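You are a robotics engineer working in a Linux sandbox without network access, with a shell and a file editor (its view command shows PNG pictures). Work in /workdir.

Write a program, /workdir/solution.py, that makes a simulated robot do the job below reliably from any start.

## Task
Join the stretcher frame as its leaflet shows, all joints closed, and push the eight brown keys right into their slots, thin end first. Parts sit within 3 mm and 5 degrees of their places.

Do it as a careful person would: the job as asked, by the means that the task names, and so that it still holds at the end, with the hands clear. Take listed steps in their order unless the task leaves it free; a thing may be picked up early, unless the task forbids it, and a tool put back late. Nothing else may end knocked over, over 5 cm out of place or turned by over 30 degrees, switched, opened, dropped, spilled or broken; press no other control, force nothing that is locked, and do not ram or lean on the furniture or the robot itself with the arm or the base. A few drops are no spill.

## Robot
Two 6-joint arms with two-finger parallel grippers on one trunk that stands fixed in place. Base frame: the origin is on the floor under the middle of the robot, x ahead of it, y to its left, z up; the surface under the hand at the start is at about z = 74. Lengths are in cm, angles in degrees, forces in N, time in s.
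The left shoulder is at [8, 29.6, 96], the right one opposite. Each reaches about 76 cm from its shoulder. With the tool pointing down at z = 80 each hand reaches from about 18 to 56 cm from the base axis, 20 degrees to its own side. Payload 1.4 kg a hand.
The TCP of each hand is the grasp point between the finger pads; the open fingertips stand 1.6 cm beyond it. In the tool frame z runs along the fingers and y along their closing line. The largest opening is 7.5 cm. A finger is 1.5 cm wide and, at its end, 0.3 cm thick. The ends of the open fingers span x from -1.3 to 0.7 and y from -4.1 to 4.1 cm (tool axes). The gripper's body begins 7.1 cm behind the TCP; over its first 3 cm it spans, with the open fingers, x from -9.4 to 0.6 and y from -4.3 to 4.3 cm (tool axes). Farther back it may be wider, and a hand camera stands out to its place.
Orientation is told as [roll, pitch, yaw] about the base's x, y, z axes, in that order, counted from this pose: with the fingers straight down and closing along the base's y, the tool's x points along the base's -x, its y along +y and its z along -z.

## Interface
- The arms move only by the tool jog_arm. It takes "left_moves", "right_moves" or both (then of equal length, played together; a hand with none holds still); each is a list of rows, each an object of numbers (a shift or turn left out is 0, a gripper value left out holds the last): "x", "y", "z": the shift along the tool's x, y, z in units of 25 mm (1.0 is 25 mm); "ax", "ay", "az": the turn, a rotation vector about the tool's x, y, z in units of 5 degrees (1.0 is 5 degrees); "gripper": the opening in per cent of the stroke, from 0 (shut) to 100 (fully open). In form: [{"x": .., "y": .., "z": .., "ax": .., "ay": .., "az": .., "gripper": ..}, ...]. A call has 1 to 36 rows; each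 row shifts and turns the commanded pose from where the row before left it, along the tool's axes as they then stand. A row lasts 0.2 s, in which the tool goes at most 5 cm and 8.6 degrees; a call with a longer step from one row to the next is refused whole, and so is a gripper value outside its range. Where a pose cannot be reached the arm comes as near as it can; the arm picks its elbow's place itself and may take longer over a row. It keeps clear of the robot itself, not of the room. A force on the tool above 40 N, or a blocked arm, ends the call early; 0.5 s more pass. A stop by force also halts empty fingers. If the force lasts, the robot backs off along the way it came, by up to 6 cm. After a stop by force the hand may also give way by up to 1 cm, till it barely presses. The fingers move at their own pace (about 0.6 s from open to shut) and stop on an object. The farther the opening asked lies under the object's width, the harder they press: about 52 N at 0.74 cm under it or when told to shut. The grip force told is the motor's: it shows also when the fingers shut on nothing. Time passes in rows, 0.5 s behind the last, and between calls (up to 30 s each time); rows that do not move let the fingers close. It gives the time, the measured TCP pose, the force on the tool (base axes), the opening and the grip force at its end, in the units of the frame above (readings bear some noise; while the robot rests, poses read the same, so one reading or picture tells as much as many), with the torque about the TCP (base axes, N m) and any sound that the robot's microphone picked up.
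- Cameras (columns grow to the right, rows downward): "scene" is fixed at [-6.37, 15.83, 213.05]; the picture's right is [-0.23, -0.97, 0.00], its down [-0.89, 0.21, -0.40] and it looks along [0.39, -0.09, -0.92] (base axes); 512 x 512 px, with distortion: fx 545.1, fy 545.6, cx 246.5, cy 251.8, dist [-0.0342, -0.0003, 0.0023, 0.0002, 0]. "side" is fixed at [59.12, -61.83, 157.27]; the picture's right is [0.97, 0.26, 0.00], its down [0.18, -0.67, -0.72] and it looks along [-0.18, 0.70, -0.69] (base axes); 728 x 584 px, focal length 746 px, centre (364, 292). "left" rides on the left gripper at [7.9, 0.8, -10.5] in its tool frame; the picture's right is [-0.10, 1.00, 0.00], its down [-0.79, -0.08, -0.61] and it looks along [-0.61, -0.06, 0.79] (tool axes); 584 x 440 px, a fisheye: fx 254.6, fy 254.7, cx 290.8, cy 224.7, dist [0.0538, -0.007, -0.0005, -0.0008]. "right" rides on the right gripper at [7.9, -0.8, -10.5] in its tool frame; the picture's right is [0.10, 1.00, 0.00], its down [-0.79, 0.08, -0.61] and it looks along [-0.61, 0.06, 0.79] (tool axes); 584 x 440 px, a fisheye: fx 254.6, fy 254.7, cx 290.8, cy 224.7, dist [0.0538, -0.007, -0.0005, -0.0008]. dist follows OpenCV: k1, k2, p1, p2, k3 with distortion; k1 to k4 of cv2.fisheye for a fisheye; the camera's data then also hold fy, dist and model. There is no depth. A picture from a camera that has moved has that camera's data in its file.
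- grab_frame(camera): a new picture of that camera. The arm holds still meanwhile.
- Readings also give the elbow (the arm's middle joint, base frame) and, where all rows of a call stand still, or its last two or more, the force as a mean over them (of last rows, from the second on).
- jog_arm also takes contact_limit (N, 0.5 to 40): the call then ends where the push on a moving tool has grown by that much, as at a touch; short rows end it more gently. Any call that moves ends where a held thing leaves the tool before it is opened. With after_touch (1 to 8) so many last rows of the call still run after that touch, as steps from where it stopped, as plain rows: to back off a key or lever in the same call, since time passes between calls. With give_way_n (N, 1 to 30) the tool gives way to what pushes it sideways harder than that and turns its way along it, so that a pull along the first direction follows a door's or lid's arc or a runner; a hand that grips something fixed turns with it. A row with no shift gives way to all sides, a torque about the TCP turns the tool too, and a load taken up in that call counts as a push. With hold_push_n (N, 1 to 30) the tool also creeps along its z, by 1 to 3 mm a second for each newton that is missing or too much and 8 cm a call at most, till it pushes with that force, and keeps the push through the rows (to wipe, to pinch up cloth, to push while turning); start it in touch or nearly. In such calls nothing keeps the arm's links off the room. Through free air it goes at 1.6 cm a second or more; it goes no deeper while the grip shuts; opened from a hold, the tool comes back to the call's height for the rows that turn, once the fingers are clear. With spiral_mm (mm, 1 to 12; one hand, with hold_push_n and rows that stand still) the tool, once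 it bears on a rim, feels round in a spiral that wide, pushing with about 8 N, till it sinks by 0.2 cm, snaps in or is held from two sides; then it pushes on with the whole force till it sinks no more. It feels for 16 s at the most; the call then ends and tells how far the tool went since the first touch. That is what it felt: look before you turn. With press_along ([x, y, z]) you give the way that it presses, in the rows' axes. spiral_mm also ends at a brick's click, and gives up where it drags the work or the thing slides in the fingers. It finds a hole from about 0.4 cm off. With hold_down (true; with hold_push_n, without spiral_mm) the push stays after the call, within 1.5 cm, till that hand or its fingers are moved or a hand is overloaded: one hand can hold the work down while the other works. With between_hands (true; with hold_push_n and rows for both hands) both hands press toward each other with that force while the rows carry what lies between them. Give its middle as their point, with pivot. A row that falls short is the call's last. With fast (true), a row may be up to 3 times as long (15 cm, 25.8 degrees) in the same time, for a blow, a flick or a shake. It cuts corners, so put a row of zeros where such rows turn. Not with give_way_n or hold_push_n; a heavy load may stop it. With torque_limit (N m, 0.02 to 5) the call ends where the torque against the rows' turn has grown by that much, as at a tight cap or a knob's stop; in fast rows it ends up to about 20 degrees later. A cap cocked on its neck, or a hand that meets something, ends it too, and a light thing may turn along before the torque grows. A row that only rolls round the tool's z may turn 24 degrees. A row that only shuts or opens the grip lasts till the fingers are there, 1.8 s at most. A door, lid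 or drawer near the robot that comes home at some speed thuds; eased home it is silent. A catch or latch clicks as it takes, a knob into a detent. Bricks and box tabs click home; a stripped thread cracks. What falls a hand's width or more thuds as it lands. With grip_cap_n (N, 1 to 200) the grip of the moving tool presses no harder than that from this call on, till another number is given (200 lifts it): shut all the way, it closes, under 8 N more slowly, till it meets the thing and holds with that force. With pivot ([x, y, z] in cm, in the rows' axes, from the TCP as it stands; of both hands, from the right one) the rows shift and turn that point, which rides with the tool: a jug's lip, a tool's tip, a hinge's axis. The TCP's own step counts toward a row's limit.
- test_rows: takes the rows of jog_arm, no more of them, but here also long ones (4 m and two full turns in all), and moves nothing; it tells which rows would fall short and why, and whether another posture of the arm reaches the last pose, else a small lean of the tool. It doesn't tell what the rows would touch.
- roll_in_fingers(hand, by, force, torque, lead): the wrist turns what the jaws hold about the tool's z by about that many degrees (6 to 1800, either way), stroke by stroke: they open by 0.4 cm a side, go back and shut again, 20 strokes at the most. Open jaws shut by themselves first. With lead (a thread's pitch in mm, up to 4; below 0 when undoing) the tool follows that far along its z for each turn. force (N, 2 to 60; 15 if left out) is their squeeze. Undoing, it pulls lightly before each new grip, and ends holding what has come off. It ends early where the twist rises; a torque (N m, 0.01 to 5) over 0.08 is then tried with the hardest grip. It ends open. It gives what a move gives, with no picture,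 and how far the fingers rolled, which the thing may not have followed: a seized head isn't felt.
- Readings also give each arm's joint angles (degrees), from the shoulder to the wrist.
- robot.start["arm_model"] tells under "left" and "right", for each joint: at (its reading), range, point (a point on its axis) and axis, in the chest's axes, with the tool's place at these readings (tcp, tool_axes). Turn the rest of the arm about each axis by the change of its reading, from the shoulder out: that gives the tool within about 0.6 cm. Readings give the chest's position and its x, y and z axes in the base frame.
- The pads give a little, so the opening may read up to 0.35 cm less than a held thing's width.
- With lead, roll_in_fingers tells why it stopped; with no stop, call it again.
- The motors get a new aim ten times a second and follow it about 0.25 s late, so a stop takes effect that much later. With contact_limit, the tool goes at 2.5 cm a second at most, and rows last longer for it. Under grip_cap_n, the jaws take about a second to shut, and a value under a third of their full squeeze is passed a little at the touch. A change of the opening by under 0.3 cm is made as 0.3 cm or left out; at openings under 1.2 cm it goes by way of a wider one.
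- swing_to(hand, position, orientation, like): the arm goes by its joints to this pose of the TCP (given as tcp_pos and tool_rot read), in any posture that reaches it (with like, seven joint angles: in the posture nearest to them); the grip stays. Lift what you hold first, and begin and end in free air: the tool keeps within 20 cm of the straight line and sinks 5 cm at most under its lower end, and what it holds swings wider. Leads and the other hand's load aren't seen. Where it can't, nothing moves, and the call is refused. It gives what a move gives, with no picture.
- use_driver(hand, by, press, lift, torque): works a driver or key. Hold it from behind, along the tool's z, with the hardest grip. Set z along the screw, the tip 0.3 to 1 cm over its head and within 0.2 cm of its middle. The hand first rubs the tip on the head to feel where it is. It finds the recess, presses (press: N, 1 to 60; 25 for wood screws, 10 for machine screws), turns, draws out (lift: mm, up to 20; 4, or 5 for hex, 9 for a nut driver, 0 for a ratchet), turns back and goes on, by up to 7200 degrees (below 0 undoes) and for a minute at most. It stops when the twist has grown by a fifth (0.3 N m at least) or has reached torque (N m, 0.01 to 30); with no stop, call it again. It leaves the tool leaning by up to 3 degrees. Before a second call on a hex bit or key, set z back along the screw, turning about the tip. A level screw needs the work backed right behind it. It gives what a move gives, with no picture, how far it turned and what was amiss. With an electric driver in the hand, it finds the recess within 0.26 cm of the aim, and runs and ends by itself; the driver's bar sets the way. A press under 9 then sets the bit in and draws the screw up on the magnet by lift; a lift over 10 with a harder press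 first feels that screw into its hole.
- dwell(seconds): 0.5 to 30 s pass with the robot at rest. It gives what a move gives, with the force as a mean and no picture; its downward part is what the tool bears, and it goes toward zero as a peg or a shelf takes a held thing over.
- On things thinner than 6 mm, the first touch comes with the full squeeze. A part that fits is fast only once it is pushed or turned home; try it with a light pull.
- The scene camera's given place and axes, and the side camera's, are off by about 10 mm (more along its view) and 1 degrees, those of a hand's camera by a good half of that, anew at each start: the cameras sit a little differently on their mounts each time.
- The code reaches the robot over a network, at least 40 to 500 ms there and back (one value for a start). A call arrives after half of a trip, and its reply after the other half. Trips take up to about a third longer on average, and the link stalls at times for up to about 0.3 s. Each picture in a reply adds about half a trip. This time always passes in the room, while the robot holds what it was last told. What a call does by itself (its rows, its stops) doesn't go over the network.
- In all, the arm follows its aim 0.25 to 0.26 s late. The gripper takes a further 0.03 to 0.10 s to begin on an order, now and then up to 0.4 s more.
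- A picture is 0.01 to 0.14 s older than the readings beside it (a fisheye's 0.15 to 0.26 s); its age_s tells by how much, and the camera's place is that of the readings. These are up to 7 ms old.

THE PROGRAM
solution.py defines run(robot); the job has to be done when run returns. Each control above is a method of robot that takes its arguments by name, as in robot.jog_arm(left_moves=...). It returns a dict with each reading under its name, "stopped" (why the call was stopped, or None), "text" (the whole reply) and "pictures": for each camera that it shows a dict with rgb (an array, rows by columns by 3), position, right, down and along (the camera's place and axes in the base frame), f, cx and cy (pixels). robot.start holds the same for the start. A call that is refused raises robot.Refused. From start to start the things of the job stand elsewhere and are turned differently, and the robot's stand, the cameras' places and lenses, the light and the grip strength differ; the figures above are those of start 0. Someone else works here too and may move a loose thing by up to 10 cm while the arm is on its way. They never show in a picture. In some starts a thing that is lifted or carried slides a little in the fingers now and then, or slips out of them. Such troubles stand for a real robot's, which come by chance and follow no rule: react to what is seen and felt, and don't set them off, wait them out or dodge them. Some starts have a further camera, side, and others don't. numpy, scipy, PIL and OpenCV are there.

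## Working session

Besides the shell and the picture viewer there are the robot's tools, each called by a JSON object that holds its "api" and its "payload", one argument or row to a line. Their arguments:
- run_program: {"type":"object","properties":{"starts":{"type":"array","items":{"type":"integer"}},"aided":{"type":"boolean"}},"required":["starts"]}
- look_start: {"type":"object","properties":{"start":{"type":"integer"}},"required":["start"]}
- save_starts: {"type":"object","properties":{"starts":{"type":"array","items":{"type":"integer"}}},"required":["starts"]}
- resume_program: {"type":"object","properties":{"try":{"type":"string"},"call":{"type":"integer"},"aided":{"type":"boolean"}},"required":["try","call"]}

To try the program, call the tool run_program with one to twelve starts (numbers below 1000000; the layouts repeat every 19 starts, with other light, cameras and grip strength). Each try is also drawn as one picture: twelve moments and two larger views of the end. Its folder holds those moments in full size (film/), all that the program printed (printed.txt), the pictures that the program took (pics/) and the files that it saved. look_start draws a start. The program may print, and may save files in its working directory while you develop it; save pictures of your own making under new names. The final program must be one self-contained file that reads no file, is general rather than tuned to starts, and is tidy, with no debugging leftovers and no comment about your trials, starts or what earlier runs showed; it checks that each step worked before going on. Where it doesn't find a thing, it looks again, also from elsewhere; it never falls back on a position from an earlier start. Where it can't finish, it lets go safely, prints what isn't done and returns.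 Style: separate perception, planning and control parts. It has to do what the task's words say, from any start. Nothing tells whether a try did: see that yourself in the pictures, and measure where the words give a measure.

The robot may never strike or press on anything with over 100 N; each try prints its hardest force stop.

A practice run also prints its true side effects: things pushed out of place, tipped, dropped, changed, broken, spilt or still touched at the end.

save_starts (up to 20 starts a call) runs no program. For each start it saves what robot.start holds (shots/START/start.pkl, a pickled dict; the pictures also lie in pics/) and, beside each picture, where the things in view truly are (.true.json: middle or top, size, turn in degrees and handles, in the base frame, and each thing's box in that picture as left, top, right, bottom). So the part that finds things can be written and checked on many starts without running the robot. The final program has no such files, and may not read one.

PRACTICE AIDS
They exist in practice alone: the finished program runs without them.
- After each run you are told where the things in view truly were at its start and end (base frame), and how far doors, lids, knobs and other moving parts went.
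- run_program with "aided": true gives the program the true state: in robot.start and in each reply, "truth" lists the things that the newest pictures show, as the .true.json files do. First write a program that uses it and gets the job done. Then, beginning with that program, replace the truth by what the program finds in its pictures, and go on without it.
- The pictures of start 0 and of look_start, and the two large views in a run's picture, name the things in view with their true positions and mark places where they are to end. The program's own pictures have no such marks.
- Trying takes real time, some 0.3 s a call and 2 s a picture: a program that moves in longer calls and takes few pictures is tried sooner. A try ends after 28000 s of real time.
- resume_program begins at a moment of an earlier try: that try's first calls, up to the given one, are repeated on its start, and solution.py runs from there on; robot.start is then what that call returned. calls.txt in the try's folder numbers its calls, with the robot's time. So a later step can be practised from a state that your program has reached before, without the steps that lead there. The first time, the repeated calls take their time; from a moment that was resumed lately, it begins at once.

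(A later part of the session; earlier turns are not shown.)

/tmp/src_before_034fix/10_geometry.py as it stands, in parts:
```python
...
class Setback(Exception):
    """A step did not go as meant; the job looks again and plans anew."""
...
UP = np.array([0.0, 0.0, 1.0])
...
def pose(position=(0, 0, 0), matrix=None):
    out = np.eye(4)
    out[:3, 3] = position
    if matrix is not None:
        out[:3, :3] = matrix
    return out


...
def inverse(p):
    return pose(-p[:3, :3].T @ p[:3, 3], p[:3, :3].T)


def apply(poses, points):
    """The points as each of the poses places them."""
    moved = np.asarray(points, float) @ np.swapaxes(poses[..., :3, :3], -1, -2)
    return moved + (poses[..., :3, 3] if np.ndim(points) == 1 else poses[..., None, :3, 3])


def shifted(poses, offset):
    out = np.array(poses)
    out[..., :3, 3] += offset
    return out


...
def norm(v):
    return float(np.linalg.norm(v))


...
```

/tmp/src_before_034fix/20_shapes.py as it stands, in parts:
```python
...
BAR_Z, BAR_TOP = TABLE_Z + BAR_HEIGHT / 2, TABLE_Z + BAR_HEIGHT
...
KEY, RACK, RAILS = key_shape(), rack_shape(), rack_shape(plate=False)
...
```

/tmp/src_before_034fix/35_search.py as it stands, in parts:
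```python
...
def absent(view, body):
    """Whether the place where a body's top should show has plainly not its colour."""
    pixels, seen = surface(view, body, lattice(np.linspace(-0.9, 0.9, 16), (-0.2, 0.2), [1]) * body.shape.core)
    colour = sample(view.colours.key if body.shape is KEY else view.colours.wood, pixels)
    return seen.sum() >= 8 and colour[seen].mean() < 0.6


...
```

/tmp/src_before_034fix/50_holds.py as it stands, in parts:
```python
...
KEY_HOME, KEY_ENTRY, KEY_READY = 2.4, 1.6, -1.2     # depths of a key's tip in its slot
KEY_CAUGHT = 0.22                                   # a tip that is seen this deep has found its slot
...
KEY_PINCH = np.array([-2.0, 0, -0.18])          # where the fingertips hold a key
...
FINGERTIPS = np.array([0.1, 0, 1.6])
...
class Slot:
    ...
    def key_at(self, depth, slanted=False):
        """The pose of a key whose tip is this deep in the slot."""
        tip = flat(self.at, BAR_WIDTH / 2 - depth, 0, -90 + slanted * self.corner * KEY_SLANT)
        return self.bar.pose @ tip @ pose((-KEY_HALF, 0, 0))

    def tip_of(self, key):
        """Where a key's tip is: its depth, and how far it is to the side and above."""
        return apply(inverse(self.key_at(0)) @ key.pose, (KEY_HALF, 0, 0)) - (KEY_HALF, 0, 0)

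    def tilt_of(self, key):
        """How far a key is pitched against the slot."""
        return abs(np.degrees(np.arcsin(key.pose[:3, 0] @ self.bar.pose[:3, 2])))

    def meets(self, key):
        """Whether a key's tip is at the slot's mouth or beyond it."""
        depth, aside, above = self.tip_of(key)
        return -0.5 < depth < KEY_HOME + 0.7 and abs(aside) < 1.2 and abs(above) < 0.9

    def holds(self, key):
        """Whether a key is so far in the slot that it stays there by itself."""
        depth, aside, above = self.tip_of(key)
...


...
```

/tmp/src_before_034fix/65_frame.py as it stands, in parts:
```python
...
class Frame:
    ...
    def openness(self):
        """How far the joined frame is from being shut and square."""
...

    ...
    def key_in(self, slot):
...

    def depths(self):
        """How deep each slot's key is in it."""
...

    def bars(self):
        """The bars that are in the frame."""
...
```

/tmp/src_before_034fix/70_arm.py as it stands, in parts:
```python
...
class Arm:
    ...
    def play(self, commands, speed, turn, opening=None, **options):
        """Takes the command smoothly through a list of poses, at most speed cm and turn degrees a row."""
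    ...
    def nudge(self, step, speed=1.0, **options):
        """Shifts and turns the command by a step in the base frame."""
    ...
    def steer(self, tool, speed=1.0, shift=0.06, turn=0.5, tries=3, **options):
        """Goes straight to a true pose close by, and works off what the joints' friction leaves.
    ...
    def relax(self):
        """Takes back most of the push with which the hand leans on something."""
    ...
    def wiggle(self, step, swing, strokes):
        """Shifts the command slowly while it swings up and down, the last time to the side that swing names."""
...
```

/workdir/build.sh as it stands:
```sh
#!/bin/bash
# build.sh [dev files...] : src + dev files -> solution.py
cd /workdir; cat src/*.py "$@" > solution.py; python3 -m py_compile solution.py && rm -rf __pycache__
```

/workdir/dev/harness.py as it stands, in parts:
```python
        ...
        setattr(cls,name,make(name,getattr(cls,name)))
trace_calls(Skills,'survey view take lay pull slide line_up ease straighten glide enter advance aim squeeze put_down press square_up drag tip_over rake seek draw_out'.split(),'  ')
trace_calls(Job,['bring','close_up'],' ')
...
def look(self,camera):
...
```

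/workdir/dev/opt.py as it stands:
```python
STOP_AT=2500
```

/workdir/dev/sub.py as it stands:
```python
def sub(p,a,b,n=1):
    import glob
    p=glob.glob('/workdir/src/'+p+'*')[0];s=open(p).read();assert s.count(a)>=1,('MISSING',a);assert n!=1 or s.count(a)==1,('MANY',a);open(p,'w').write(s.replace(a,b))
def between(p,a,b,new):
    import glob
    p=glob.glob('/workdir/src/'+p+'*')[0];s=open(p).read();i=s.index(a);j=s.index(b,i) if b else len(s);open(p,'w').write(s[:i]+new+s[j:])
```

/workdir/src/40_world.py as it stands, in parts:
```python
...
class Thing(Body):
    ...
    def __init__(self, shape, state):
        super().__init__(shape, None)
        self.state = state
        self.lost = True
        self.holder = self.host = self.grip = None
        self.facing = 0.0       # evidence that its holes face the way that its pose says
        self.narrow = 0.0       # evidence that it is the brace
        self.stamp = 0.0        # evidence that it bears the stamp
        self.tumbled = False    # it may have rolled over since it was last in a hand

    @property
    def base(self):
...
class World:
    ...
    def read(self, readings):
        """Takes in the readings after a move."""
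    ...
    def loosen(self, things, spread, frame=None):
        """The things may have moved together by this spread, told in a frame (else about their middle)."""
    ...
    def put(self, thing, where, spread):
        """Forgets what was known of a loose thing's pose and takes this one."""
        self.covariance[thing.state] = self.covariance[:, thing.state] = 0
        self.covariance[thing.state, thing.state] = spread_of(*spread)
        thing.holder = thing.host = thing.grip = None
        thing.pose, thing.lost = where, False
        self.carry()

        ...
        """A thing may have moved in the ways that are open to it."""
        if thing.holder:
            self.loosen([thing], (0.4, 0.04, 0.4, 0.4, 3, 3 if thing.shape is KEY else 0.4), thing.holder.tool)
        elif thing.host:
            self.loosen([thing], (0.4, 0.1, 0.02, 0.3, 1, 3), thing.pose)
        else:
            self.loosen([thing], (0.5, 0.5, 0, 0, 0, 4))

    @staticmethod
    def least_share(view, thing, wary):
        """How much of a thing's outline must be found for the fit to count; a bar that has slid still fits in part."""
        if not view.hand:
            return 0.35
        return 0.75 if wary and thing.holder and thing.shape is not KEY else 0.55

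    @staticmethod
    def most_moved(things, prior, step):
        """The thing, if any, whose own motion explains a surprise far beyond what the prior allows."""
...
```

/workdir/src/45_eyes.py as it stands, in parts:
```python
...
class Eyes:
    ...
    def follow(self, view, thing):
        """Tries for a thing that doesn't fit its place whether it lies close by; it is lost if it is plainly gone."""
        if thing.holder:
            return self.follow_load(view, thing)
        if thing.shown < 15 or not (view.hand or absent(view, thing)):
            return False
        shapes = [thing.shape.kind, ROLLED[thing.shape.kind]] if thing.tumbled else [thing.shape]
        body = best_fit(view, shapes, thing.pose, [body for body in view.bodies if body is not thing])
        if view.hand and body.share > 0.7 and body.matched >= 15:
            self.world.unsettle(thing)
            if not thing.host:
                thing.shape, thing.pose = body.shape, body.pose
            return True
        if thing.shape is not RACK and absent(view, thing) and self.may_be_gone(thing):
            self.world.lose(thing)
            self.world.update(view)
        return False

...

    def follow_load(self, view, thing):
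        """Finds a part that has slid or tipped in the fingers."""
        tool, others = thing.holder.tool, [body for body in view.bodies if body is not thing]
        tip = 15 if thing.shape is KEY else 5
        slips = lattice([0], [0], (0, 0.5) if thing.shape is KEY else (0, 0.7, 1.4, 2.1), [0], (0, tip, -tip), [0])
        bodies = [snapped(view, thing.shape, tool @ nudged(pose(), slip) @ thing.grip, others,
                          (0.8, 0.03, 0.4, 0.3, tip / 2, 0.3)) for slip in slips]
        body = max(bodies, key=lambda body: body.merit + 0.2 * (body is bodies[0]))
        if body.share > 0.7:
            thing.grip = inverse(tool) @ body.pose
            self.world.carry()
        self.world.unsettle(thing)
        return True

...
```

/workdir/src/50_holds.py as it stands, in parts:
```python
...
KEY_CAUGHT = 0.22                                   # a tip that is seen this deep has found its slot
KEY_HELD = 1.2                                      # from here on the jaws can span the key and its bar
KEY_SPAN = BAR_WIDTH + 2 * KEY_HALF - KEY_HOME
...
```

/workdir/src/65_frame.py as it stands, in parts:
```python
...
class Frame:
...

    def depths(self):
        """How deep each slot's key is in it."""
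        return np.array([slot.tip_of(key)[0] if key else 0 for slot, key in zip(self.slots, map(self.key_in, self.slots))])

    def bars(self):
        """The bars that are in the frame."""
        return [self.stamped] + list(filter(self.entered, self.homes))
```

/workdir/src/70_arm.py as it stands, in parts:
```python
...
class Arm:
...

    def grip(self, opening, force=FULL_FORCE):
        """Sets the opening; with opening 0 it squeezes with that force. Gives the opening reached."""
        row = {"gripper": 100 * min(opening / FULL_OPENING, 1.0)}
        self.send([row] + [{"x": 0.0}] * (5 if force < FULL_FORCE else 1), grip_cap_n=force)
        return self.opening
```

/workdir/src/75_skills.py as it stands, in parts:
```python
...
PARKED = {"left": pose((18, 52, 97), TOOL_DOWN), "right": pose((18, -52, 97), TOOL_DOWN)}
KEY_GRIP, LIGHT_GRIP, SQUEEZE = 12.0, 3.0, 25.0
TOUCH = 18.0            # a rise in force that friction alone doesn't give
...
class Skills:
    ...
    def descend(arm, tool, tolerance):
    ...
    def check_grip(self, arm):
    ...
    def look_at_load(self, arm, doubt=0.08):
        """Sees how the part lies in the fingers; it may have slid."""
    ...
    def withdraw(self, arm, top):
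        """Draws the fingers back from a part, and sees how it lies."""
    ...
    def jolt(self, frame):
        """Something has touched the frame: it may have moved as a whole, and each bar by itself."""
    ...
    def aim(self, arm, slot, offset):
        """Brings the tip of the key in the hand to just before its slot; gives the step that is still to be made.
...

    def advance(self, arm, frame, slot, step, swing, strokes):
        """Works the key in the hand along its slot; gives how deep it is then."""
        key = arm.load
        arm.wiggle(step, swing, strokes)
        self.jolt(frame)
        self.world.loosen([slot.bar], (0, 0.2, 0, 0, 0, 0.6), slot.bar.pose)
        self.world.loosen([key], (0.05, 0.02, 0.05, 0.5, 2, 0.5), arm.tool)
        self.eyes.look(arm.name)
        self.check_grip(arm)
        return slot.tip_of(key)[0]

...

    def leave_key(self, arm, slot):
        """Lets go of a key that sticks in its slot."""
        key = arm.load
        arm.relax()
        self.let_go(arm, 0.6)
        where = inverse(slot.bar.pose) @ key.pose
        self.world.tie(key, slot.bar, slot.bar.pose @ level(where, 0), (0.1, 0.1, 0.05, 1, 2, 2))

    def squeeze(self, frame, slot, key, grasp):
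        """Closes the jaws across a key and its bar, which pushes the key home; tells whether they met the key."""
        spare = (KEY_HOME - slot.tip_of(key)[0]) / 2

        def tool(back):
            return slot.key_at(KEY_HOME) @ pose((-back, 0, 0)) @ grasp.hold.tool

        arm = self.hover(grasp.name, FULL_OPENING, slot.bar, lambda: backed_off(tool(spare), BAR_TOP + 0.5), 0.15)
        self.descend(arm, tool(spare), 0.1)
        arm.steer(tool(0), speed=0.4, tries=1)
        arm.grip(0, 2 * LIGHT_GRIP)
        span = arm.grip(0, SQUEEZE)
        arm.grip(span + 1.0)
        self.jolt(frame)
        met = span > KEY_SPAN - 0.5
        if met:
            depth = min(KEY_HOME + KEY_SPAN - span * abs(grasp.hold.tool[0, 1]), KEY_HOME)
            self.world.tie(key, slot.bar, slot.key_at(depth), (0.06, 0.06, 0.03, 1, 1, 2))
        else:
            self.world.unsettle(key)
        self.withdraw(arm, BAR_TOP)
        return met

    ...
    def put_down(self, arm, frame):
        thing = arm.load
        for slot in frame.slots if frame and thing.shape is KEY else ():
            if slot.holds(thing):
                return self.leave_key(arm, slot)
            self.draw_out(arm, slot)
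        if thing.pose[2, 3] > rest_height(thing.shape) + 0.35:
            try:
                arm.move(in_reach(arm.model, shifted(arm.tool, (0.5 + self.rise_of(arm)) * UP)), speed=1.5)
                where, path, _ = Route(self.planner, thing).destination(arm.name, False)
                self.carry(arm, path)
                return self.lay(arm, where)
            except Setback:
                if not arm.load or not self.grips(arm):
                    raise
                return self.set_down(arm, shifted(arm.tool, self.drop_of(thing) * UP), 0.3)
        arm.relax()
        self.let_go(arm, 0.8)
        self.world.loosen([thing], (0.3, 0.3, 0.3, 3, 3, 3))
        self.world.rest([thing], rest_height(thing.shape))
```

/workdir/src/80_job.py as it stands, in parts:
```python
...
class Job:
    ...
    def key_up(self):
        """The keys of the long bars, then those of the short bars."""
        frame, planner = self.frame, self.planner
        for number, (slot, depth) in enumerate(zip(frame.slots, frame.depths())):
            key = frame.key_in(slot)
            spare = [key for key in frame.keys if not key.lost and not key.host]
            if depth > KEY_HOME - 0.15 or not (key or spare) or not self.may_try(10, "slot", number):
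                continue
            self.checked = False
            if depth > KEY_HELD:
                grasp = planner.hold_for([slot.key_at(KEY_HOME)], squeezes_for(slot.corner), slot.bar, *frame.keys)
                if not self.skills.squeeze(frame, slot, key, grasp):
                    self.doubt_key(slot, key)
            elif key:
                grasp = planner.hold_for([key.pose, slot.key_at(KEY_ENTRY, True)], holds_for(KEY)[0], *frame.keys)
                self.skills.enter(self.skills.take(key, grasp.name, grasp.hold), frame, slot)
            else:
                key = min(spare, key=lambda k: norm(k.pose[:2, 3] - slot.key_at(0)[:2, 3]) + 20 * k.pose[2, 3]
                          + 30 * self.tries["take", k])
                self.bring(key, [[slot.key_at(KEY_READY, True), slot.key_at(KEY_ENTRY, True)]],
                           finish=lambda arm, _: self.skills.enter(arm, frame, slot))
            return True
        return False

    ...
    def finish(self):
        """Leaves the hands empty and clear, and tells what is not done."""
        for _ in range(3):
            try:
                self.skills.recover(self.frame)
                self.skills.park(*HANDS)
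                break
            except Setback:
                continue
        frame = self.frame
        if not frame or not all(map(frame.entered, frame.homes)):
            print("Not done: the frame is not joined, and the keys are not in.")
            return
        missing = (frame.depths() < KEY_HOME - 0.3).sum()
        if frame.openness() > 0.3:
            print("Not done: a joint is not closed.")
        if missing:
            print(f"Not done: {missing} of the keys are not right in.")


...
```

```bash
cd /workdir && cat > /tmp/e2.py <<'EOF'
exec(open('/workdir/dev/sub.py').read())
sub('40','''        self.tumbled = False    # it may have rolled over since it was last in a hand
''','''        self.tumbled = False    # it may have rolled over since it was last in a hand
        self.driven = False     # it is a key that the jaws have felt to be home
''')
sub('40','''        thing.pose, thing.lost = where, False
''','''        thing.pose, thing.lost, thing.driven = where, False, False
''')
sub('45','''        if thing.shape is not RACK and absent(view, thing) and self.may_be_gone(thing):
''','''        if thing.shape is not RACK and not thing.driven and absent(view, thing):
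''')
between('45','''    @staticmethod
    def may_be_gone''','''    def follow_load''','')
between('65','''    def depths(self):''','''    def bars(self):''','''    def keyed(self, slot):
        """Whether a slot's key was felt to go home, and has not been seen to come out again."""
        key = self.key_in(slot)
        return key is not None and key.driven and slot.tip_of(key)[0] > KEY_HOME - 0.4

''')
sub('80','''        for number, (slot, depth) in enumerate(zip(frame.slots, frame.depths())):
''','''        for number, slot in enumerate(frame.slots):
''')
sub('80','''            if depth > KEY_HOME - 0.15 or not (key or spare)''','''            if frame.keyed(slot) or not (key or spare)''')
sub('80','''            if depth > KEY_HELD:
''','''            if key and slot.tip_of(key)[0] > KEY_HELD:
''')
sub('80','''        missing = (frame.depths() < KEY_HOME - 0.3).sum()
''','''        missing = sum(not frame.keyed(slot) for slot in frame.slots)
''')
sub('75','KEY_GRIP, LIGHT_GRIP, SQUEEZE = 12.0, 3.0, 25.0','LIGHT_GRIP, KEY_GRIP, FIRM_GRIP = 3.0, 12.0, 25.0')
sub('75','arm.grip(0, SQUEEZE)','arm.grip(0, FIRM_GRIP)')
sub('75','''(0.06, 0.06, 0.03, 1, 1, 2))
''','''(0.06, 0.06, 0.03, 1, 1, 2))
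            key.driven = depth > KEY_HOME - 0.15
''')
between('75','''    def advance(self''','''    def leave_key''','''    def gauge(self, arm, frame, slot):
        """Sees where the key in the hand has got to after it has pushed on a slot's bar."""
        self.jolt(frame)
        self.world.loosen([slot.bar], (0, 0.2, 0, 0, 0, 0.6), slot.bar.pose)
        self.world.loosen([arm.load], (0.05, 0.02, 0.05, 0.5, 2, 0.5), arm.tool)
        self.eyes.look(arm.name)
        self.check_grip(arm)

    def enter(self, arm, frame, slot):
        """Puts the key in the hand part way into its slot, and leaves it there."""
        key = arm.load
        if slot.tip_of(key)[0] < 0:
            ready = slot.key_at(KEY_READY, True)
            arm.steer(shifted(ready, (key.pose[2, 3] - ready[2, 3]) * UP) @ inverse(key.grip), shift=0.15, turn=1, tries=2)
            self.descend(arm, ready @ inverse(key.grip), 0.15)
        for aside, above in ((0, 0.05), (-0.1, -0.2), (0.1, 0.3)):
            if slot.tip_of(key)[0] <= KEY_CAUGHT:
                self.seek(arm, frame, slot, (aside * (slot.corner or 1) - 0.04 * slot.corner, above))
            if slot.tip_of(key)[0] > KEY_CAUGHT:
                self.follow_slot(arm, frame, slot)
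            if slot.holds(key) or not self.draw_out(arm, frame, slot):
                self.leave_key(arm, slot)
                return self.withdraw(arm, BAR_TOP)
            if frame.openness() > 1.2:
                break
        raise Setback("a key does not go in")

    def seek(self, arm, frame, slot, offset):
        """Feels for a slot's mouth with the tip of the key in the hand; a firm grip keeps the key from yielding."""
        key = arm.load
        arm.grip(0, FIRM_GRIP)
        self.look_at_load(arm)
        if norm(apply(inverse(key.grip), FINGERTIPS) - KEY_PINCH) > 0.55 or slot.tilt_of(key) > 4.5:
            raise Setback("the key has shifted in the fingers")
        arm.nudge(self.aim(arm, slot, offset), 0.2)
        way, aside = slot.key_at(0)[:3, :2].T
        arm.grope(way, 0.4 * aside, 0.42)
        self.gauge(arm, frame, slot)

    def follow_slot(self, arm, frame, slot):
        """Works a key that has found its slot on, for as long as it gains; a light grip lets it follow the slot."""
        key, before = arm.load, 0.0
        arm.grip(0, LIGHT_GRIP)
        depth, _, above = slot.tip_of(key)
        while before + KEY_CAUGHT < depth < KEY_ENTRY - 0.3:
            lower = above - 0.07 - np.clip(above - 0.07, -0.15, 0.15)
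            arm.wiggle((KEY_ENTRY + 0.15 - depth) * slot.key_at(0, True)[:3, 0] - lower * UP, 0.18, 5)
            self.gauge(arm, frame, slot)
            before, (depth, _, above) = depth, slot.tip_of(key)

    def draw_out(self, arm, frame, slot):
        """Works the key in the hand back till its tip is clear of the slot; tells whether it has come out."""
        key, before = arm.load, np.inf
        depth = slot.tip_of(key)[0]
        while slot.meets(key) and depth < before - 0.3:
            arm.relax()
            arm.wiggle(-(depth + 1.1) * slot.key_at(0, True)[:3, 0], 0.15 * (depth > KEY_CAUGHT), 3)
            self.gauge(arm, frame, slot)
            before, depth = depth, slot.tip_of(key)[0]
        return not slot.meets(key) or depth < KEY_STUCK

''')
sub('75','''            if slot.holds(thing):
                return self.leave_key(arm, slot)
            self.draw_out(arm, slot)
''','''            if slot.holds(thing) or not self.draw_out(arm, frame, slot):
                return self.leave_key(arm, slot)
''')
sub('50','''KEY_HELD = 1.2 ''','''KEY_STUCK = 0.8                                     # a key that jams this deep stays there by itself
KEY_HELD = 1.2 ''')
sub('70','''    def grip(self, opening''','''    def grope(self, step, sweep, swing):
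        """Shifts the command by a step; on the way it swings up and down, and sweeps once to either side."""
        strokes = np.arange(1, 14)
        ahead = np.interp(strokes, (0, 3, 13), (0, 0.55, 1))
        aside = np.interp(strokes, (3, 5, 9, 11), (0, 1, -1, 0))
        above = np.r_[(-1) ** strokes[:-1], 0]
        self.play([shifted(self.command, way) for way in np.c_[ahead, aside, above] @ (step, sweep, swing * UP)], 0.2, 3.0)

    def grip(self, opening''')
EOF
python3 /tmp/e2.py && sed -i 's/ enter advance aim / enter follow_slot aim /' dev/harness.py && grep -n "advance\|depths\|SQUEEZE\|may_be_gone" src/* dev/fake.py dev/ks.py dev/harness.py dev/*.sh; cat dev/ks.py; cat dev/all.sh; cat dev/s.sh
```

```text
src/50_holds.py:8:KEY_HOME, KEY_ENTRY, KEY_READY = 2.4, 1.6, -1.2     # depths of a key's tip in its slot
src/55_space.py:15:    depths, *columns = np.array(FINGER_SECTIONS).T
src/55_space.py:17:        x0, x1, inner, outer = (np.interp(z, depths, column) for column in columns)
dev/ks.py:11:        if l.startswith('  advance') and st=='aim': st='adv'
dev/k.sh:3:for d in /workdir/runs/$1*; do echo "== $(basename $d)"; awk '/^  enter/{printf "\n%s %s:",$2,$3;on=1} /^STEP/{on=0} on&&/^  aim/{printf " AIM"} on&&/^  advance/{printf " ADV"} on&&/ tip /{s=$0;sub(/.* tip /,"",s);gsub(/  +/," ",s);sub(/\[ /,"[",s);sub(/ open /,"o",s);gsub(/0\./,".",s);printf " %s",s} END{print ""}' $d/log.txt; done
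import sys,re,glob,collections
import numpy as np
rows=[]
for pre in sys.argv[1:]:
  for d in sorted(glob.glob(f'/workdir/runs/{pre}*')):
    L=open(d+'/log.txt').read().split('\n');hold='';st=None
    for i,l in enumerate(L):
        if l.startswith('  take k'): hold=re.search(r'(left|right) hold\(at\S+ (flip\d) (p\S+)',l).groups()
        if l.startswith('  enter'): slot=re.search(r'slot\((\w)\d+,(\S+)\)',l).groups();att=0
        if l.startswith('  aim'): st='aim';att+=1
        if l.startswith('  advance') and st=='aim': st='adv'
        m=re.search(r' tip \[(.*?)\]',l)
        if m:
            t=np.array(m.group(1).split(),float)
            if st=='aim': pre_t=t
            if st=='adv':
                g=re.search(r'grip \[(.*?)\|(.*?)\]',l).group(2);k=re.search(r'held \w+ \[.*?\|(.*?)\]',l).group(1).split()
                rows.append((d.split('/')[-1],hold,slot,att,t[0]>.22,pre_t,t,k));st=None
c=collections.defaultdict(lambda:[0,0])
for r in rows:
    if r[3]==1: c[r[1][1],'short' if r[2][0]=='s' else 'long',r[2][1] if r[2][0]=='s' else ''][int(r[4])]+=1
for k in sorted(c): print(k,'fail/ok',c[k])
for r in rows:
    if not r[4] or r[3]>1: print(r[0],*r[1],*r[2],r[3],'OK' if r[4] else '--',r[5],r[6],'roll/pitch',*r[7][:2])
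cd /workdir/dev; (OMP_NUM_THREADS=1 timeout 560 python3 fake.py 0 1 2 3 4 5 6 7 8 9 > /tmp/a.txt 2>&1 & OMP_NUM_THREADS=1 timeout 560 python3 fake.py 10 11 12 13 14 15 16 17 18 > /tmp/b.txt 2>&1; wait); cat /tmp/a.txt /tmp/b.txt | sed 's/ site.*takes/ takes/' | cut -c1-170 | uniq | awk '/^  DROPPED|^  DRAG/{printf "%s",$0;next}{print}'
#!/bin/bash
# s.sh run : one line per run, with distinct setbacks
for d in /workdir/runs/$1*; do echo "== $(basename $d) $(grep -E '^(END|CRASH)' $d/log.txt | cut -c1-210)"; grep '^SETBACK' $d/log.txt | sed "s/, 'g'//g; s/'//g" | awk '{n=$2;$1="";$2="";k=substr($0,1,60) substr($0,index($0,"["));if(!(k in c)){o[++m]=k};c[k]++;if(c[k]<5)a[k]=a[k]" "n} END{for(i=1;i<=m;i++)print "   " c[o[i]]"x @"a[o[i]]":" o[i]}' | cut -c1-200; done
```

```bash
cd /workdir && sed -i "s/if l.startswith('  advance') and st=='aim': st='adv'/if l.startswith('  gauge') and st=='aim': st='adv'/" dev/ks.py && sed -i 's/ enter follow_slot aim / enter follow_slot gauge aim /' dev/harness.py && ./build.sh && bash dev/all.sh
```

```text
Traceback (most recent call last):
  File "/workdir/dev/fake.py", line 90, in <module>
    for a in sys.argv[1:]: go(int(a)+19,len(sys.argv)==2)
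                           ~~^^^^^^^^^^^^^^^^^^^^^^^^^^^^
  File "/workdir/dev/fake.py", line 87, in go
    t=time.time();J.run()
                  ~~~~~^^
  File "solution", line 2876, in run
  File "solution", line 2876, in <genexpr>
  File "solution", line 2929, in get_acquainted
  File "solution", line 2348, in view
  File "solution", line 2005, in viewpoint
  File "solution", line 1835, in space
AttributeError: 'World' object has no attribute 'joined'
Traceback (most recent call last):
  File "/workdir/dev/fake.py", line 90, in <module>
    for a in sys.argv[1:]: go(int(a)+19,len(sys.argv)==2)
                           ~~^^^^^^^^^^^^^^^^^^^^^^^^^^^^
  File "/workdir/dev/fake.py", line 87, in go
    t=time.time();J.run()
                  ~~~~~^^
  File "solution", line 2876, in run
  File "solution", line 2876, in <genexpr>
  File "solution", line 2929, in get_acquainted
  File "solution", line 2348, in view
  File "solution", line 2005, in viewpoint
  File "solution", line 1835, in space
AttributeError: 'World' object has no attribute 'joined'
```

```bash
cd /workdir && cat dev/fake.py | cut -c1-260
```

```text
"""Offline test of planner + job logic: perfect arms, no pictures."""
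import sys;sys.path.insert(0,'/workdir/dev')
from lib import *
import traceback
class Fake:
    class Refused(Exception): pass
    def __init__(s,W):
        s.W=W;s.p={h:W.hands[h].reading.copy() for h in HANDS};s.w={h:7.5 for h in HANDS};s.n=0;s.rows=0;s.minm=99
    def jog_arm(s,**k):
        s.n+=1;h='left' if 'left_moves' in k else 'right';K=s.W.hands[h].kinematics;stop=None
        for r in k[h+'_moves']:
            s.rows+=1
            v=np.array([r.get(a,0) for a in('x','y','z','ax','ay','az')])
            assert norm(v[:3])<=2 and norm(v[3:])<=1.72,r
            s.p[h]=s.p[h]@pose(2.5*v[:3],rot(5*v[3:]))
            j=K.solve(s.p[h]);m=np.minimum(j-K.range[:,0],K.range[:,1]-j).min()
            if m<0 or j[2]<32: print('   LIMIT',h,j,s.p[h][:3,3])
            if 'gripper' in r:
                s.w[h]=r['gripper']*.075
                if s.w[h]==0:
                    T=s.W.hands[h].tool
                    if s.mode=='squeeze': s.w[h]=5.7
                    elif s.thing is not None: s.w[h]=2*s.thing.shape.core[1]-.04
        o={'stopped':stop}
        for a in HANDS:
            o[a+'_tcp_pos']=s.p[a][:3,3];o[a+'_tool_rot']=Rotation.from_matrix(s.p[a][:3,:3]@TOOL_DOWN).as_euler('xyz',degrees=True);o[a+'_grip_width']=s.w[a]
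        return o
def pp(p): return f'({p[0,3]:.1f},{p[1,3]:.1f},{yaw_of(p):.0f})'
def nm(W,t): return {LONG:'L',SHORT:'s',BRACE:'b',KEY:'k',RACK:'r'}[t.shape.kind].replace('L','S' if t is max(W.longs,key=lambda b:b.stamp) else 'L')+str(W.all.index(t))
def hd(h):
    z=h.tool[:3,2];return f'at{h.tool[0,3]+1.6*z[0]:.0f} p{np.degrees(np.arcsin(z[0])):.0f} sk{h.skew}'
def go(n,verbose):
    E=load_eyes(n);W=E.world;R=Fake(W);R.mode=None;R.thing=None
    J=Job.__new__(Job);J.eyes,J.world,J.planner=E,W,Planner(E);J.skills=Skills(R,J.planner);J.tries=Counter();J.frame=None;J.checked=J.keying=False;J.tip_sides={}
    looks=[0];ev=[]
    for t_ in W.all: t_.host=None
    def look(c): looks[0]+=1;return namedtuple("V","seen")(W.things)
    E.look=look;E.survey=lambda:None
    for b in W.longs+W.pieces:
        if b.facing<1.5:
            tr=[true_pose(t) for t in pickle.load(open(f'/workdir/recs/{n}.pkl','rb'))[1][0][2]['truth']]
            p=min((p for k,p in tr if k),key=lambda p:norm(p[:2,3]-b.pose[:2,3]))
            if p[:3,0]@b.pose[:3,0]<0: b.pose=b.pose@flat(0,0,0,180)
            b.facing=2
    S=J.skills
    def wrapf(name,f):
        o=getattr(S,name)
        def g(*a,**k):
            t=f(*a);ev.append(t)
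            if verbose and t: print('  ',t,flush=True)
            return o(*a,**k)
        setattr(S,name,g)
    def tk(t,h,hold): R.mode=None;R.thing=t;return f'{h[0]}:{nm(W,t)}{pp(t.pose)} {hd(hold)}'
    def sq(f,s,k,g): R.mode='squeeze';return f'{g.name[0]}:sq'
    def pl(b,p): R.mode=None;R.thing=None;return f'{p.name[0]}:PULL {nm(W,b)}{pp(b.pose)} {hd(p.hold)} {p.length}'
    wrapf('take',tk);wrapf('squeeze',sq);wrapf('pull',pl);wrapf('lay',lambda a,w:f'>{pp(w)}');wrapf('slide',lambda *a:'slide');wrapf('enter',lambda *a:'>in')
    on=J.note
    def note(e):
        ev.append('SETBACK '+str(e));str(e)=='dropped' or print('  SETBACK',e,ev[-3:-1],traceback.extract_tb(e.__traceback__)[-1].name,flush=True)
        if J.tries['setback',]>4: raise GiveUp(e)
        on(e)
    J.note=note
    if os.environ.get('ROLL'):
        J.planner.choose_site();b=W.all[int(os.environ['ROLL'])];b.shape=ROLLED[b.shape];b.pose=level(b.pose,rest_height(b.shape))
        sys.modules['lib'].holes_on_top=lambda v,b:n%2
        wrapf('tip_over',lambda a,w:f'TIP {pp(w)}')
        def stop(): raise GiveUp([e for e in ev])
        J.join=stop
    if os.environ.get('DROP'):
        cnt=[int(os.environ['DROP'])];oc=S.carry;kind=os.environ.get('KIND','bar')
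        sys.modules['lib'].holes_on_top=lambda v,b:n%2
        wrapf('tip_over',lambda a,w:f'TIP {pp(w)}')
        def dg(k,g,st): R.mode=None;R.thing=None;print('  DRAG',pp(k.pose),st,flush=True);return 'DRAG'
        wrapf('drag',dg)
        def carry(arm,path):
            b=arm.load
            if (b.shape is KEY)==(kind=='key'):
                cnt[0]-=1
                if cnt[0]<=0 and cnt[0]>-50:
                    for i in np.random.default_rng(n).permutation(len(path)) if kind!='key' else range(len(path)-1,0,-1):
                        sh=ROLLED.get(b.shape,KEY);w=level(path[i]@b.grip,rest_height(sh));sp=J.planner.space(b);c=cells_of(apply(w,footprint(sh)))
                        rm=sp.room()[c].min()
                        if rm>0 and (kind!='key' or rm<.6):
                            arm.move(*path[:i+1]);W.detach(b);b.shape=sh;b.pose=w;cnt[0]=-99;print('  DROPPED',nm(W,b),pp(w),flush=True);raise Setback('dropped')
            oc(arm,path)
        S.carry=carry
    t=time.time();J.run()
    print(n-19,f'site {pp(J.planner.site)} calls {R.n} looks {looks[0]} rows {R.rows} {time.time()-t:.0f}s takes',sum(':' in e and 'sq' not in e for e in ev),'pulls',sum('PULL' in e for e in ev),'tips',sum('TIP' in e for e in ev),flush=True)
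if __name__=='__main__':
    for a in sys.argv[1:]: go(int(a)+19,len(sys.argv)==2)
```

```bash
cd /workdir && sed -i 's/    for t_ in W.all: t_.host=None/    W.joined=[]\n    for t_ in W.all: t_.host=None;t_.driven=False/' dev/fake.py && bash dev/all.sh
```

```text
0 takes 28 pulls 0 tips 0
1 takes 28 pulls 1 tips 0
2 takes 22 pulls 0 tips 0
3 takes 22 pulls 0 tips 0
4 takes 26 pulls 0 tips 0
5 takes 29 pulls 2 tips 0
6 takes 28 pulls 0 tips 0
7 takes 29 pulls 0 tips 0
8 takes 23 pulls 0 tips 0
9 takes 28 pulls 0 tips 0
10 takes 27 pulls 0 tips 0
11 takes 27 pulls 0 tips 0
12 takes 26 pulls 0 tips 0
13 takes 23 pulls 1 tips 0
14 takes 27 pulls 0 tips 0
15 takes 28 pulls 1 tips 0
16 takes 25 pulls 1 tips 0
17 takes 28 pulls 0 tips 0
18 takes 24 pulls 0 tips 0
```

```bash
cd /workdir && echo "STOP_AT=1800" > dev/opt.py && ./build.sh dev/harness.py dev/opt.py && wc -l solution.py && du -sh runs && df -h /workdir | tail -1
```

```text
3251 solution.py
15G	runs
/dev/vda        252G   17G   65G  21% /
```

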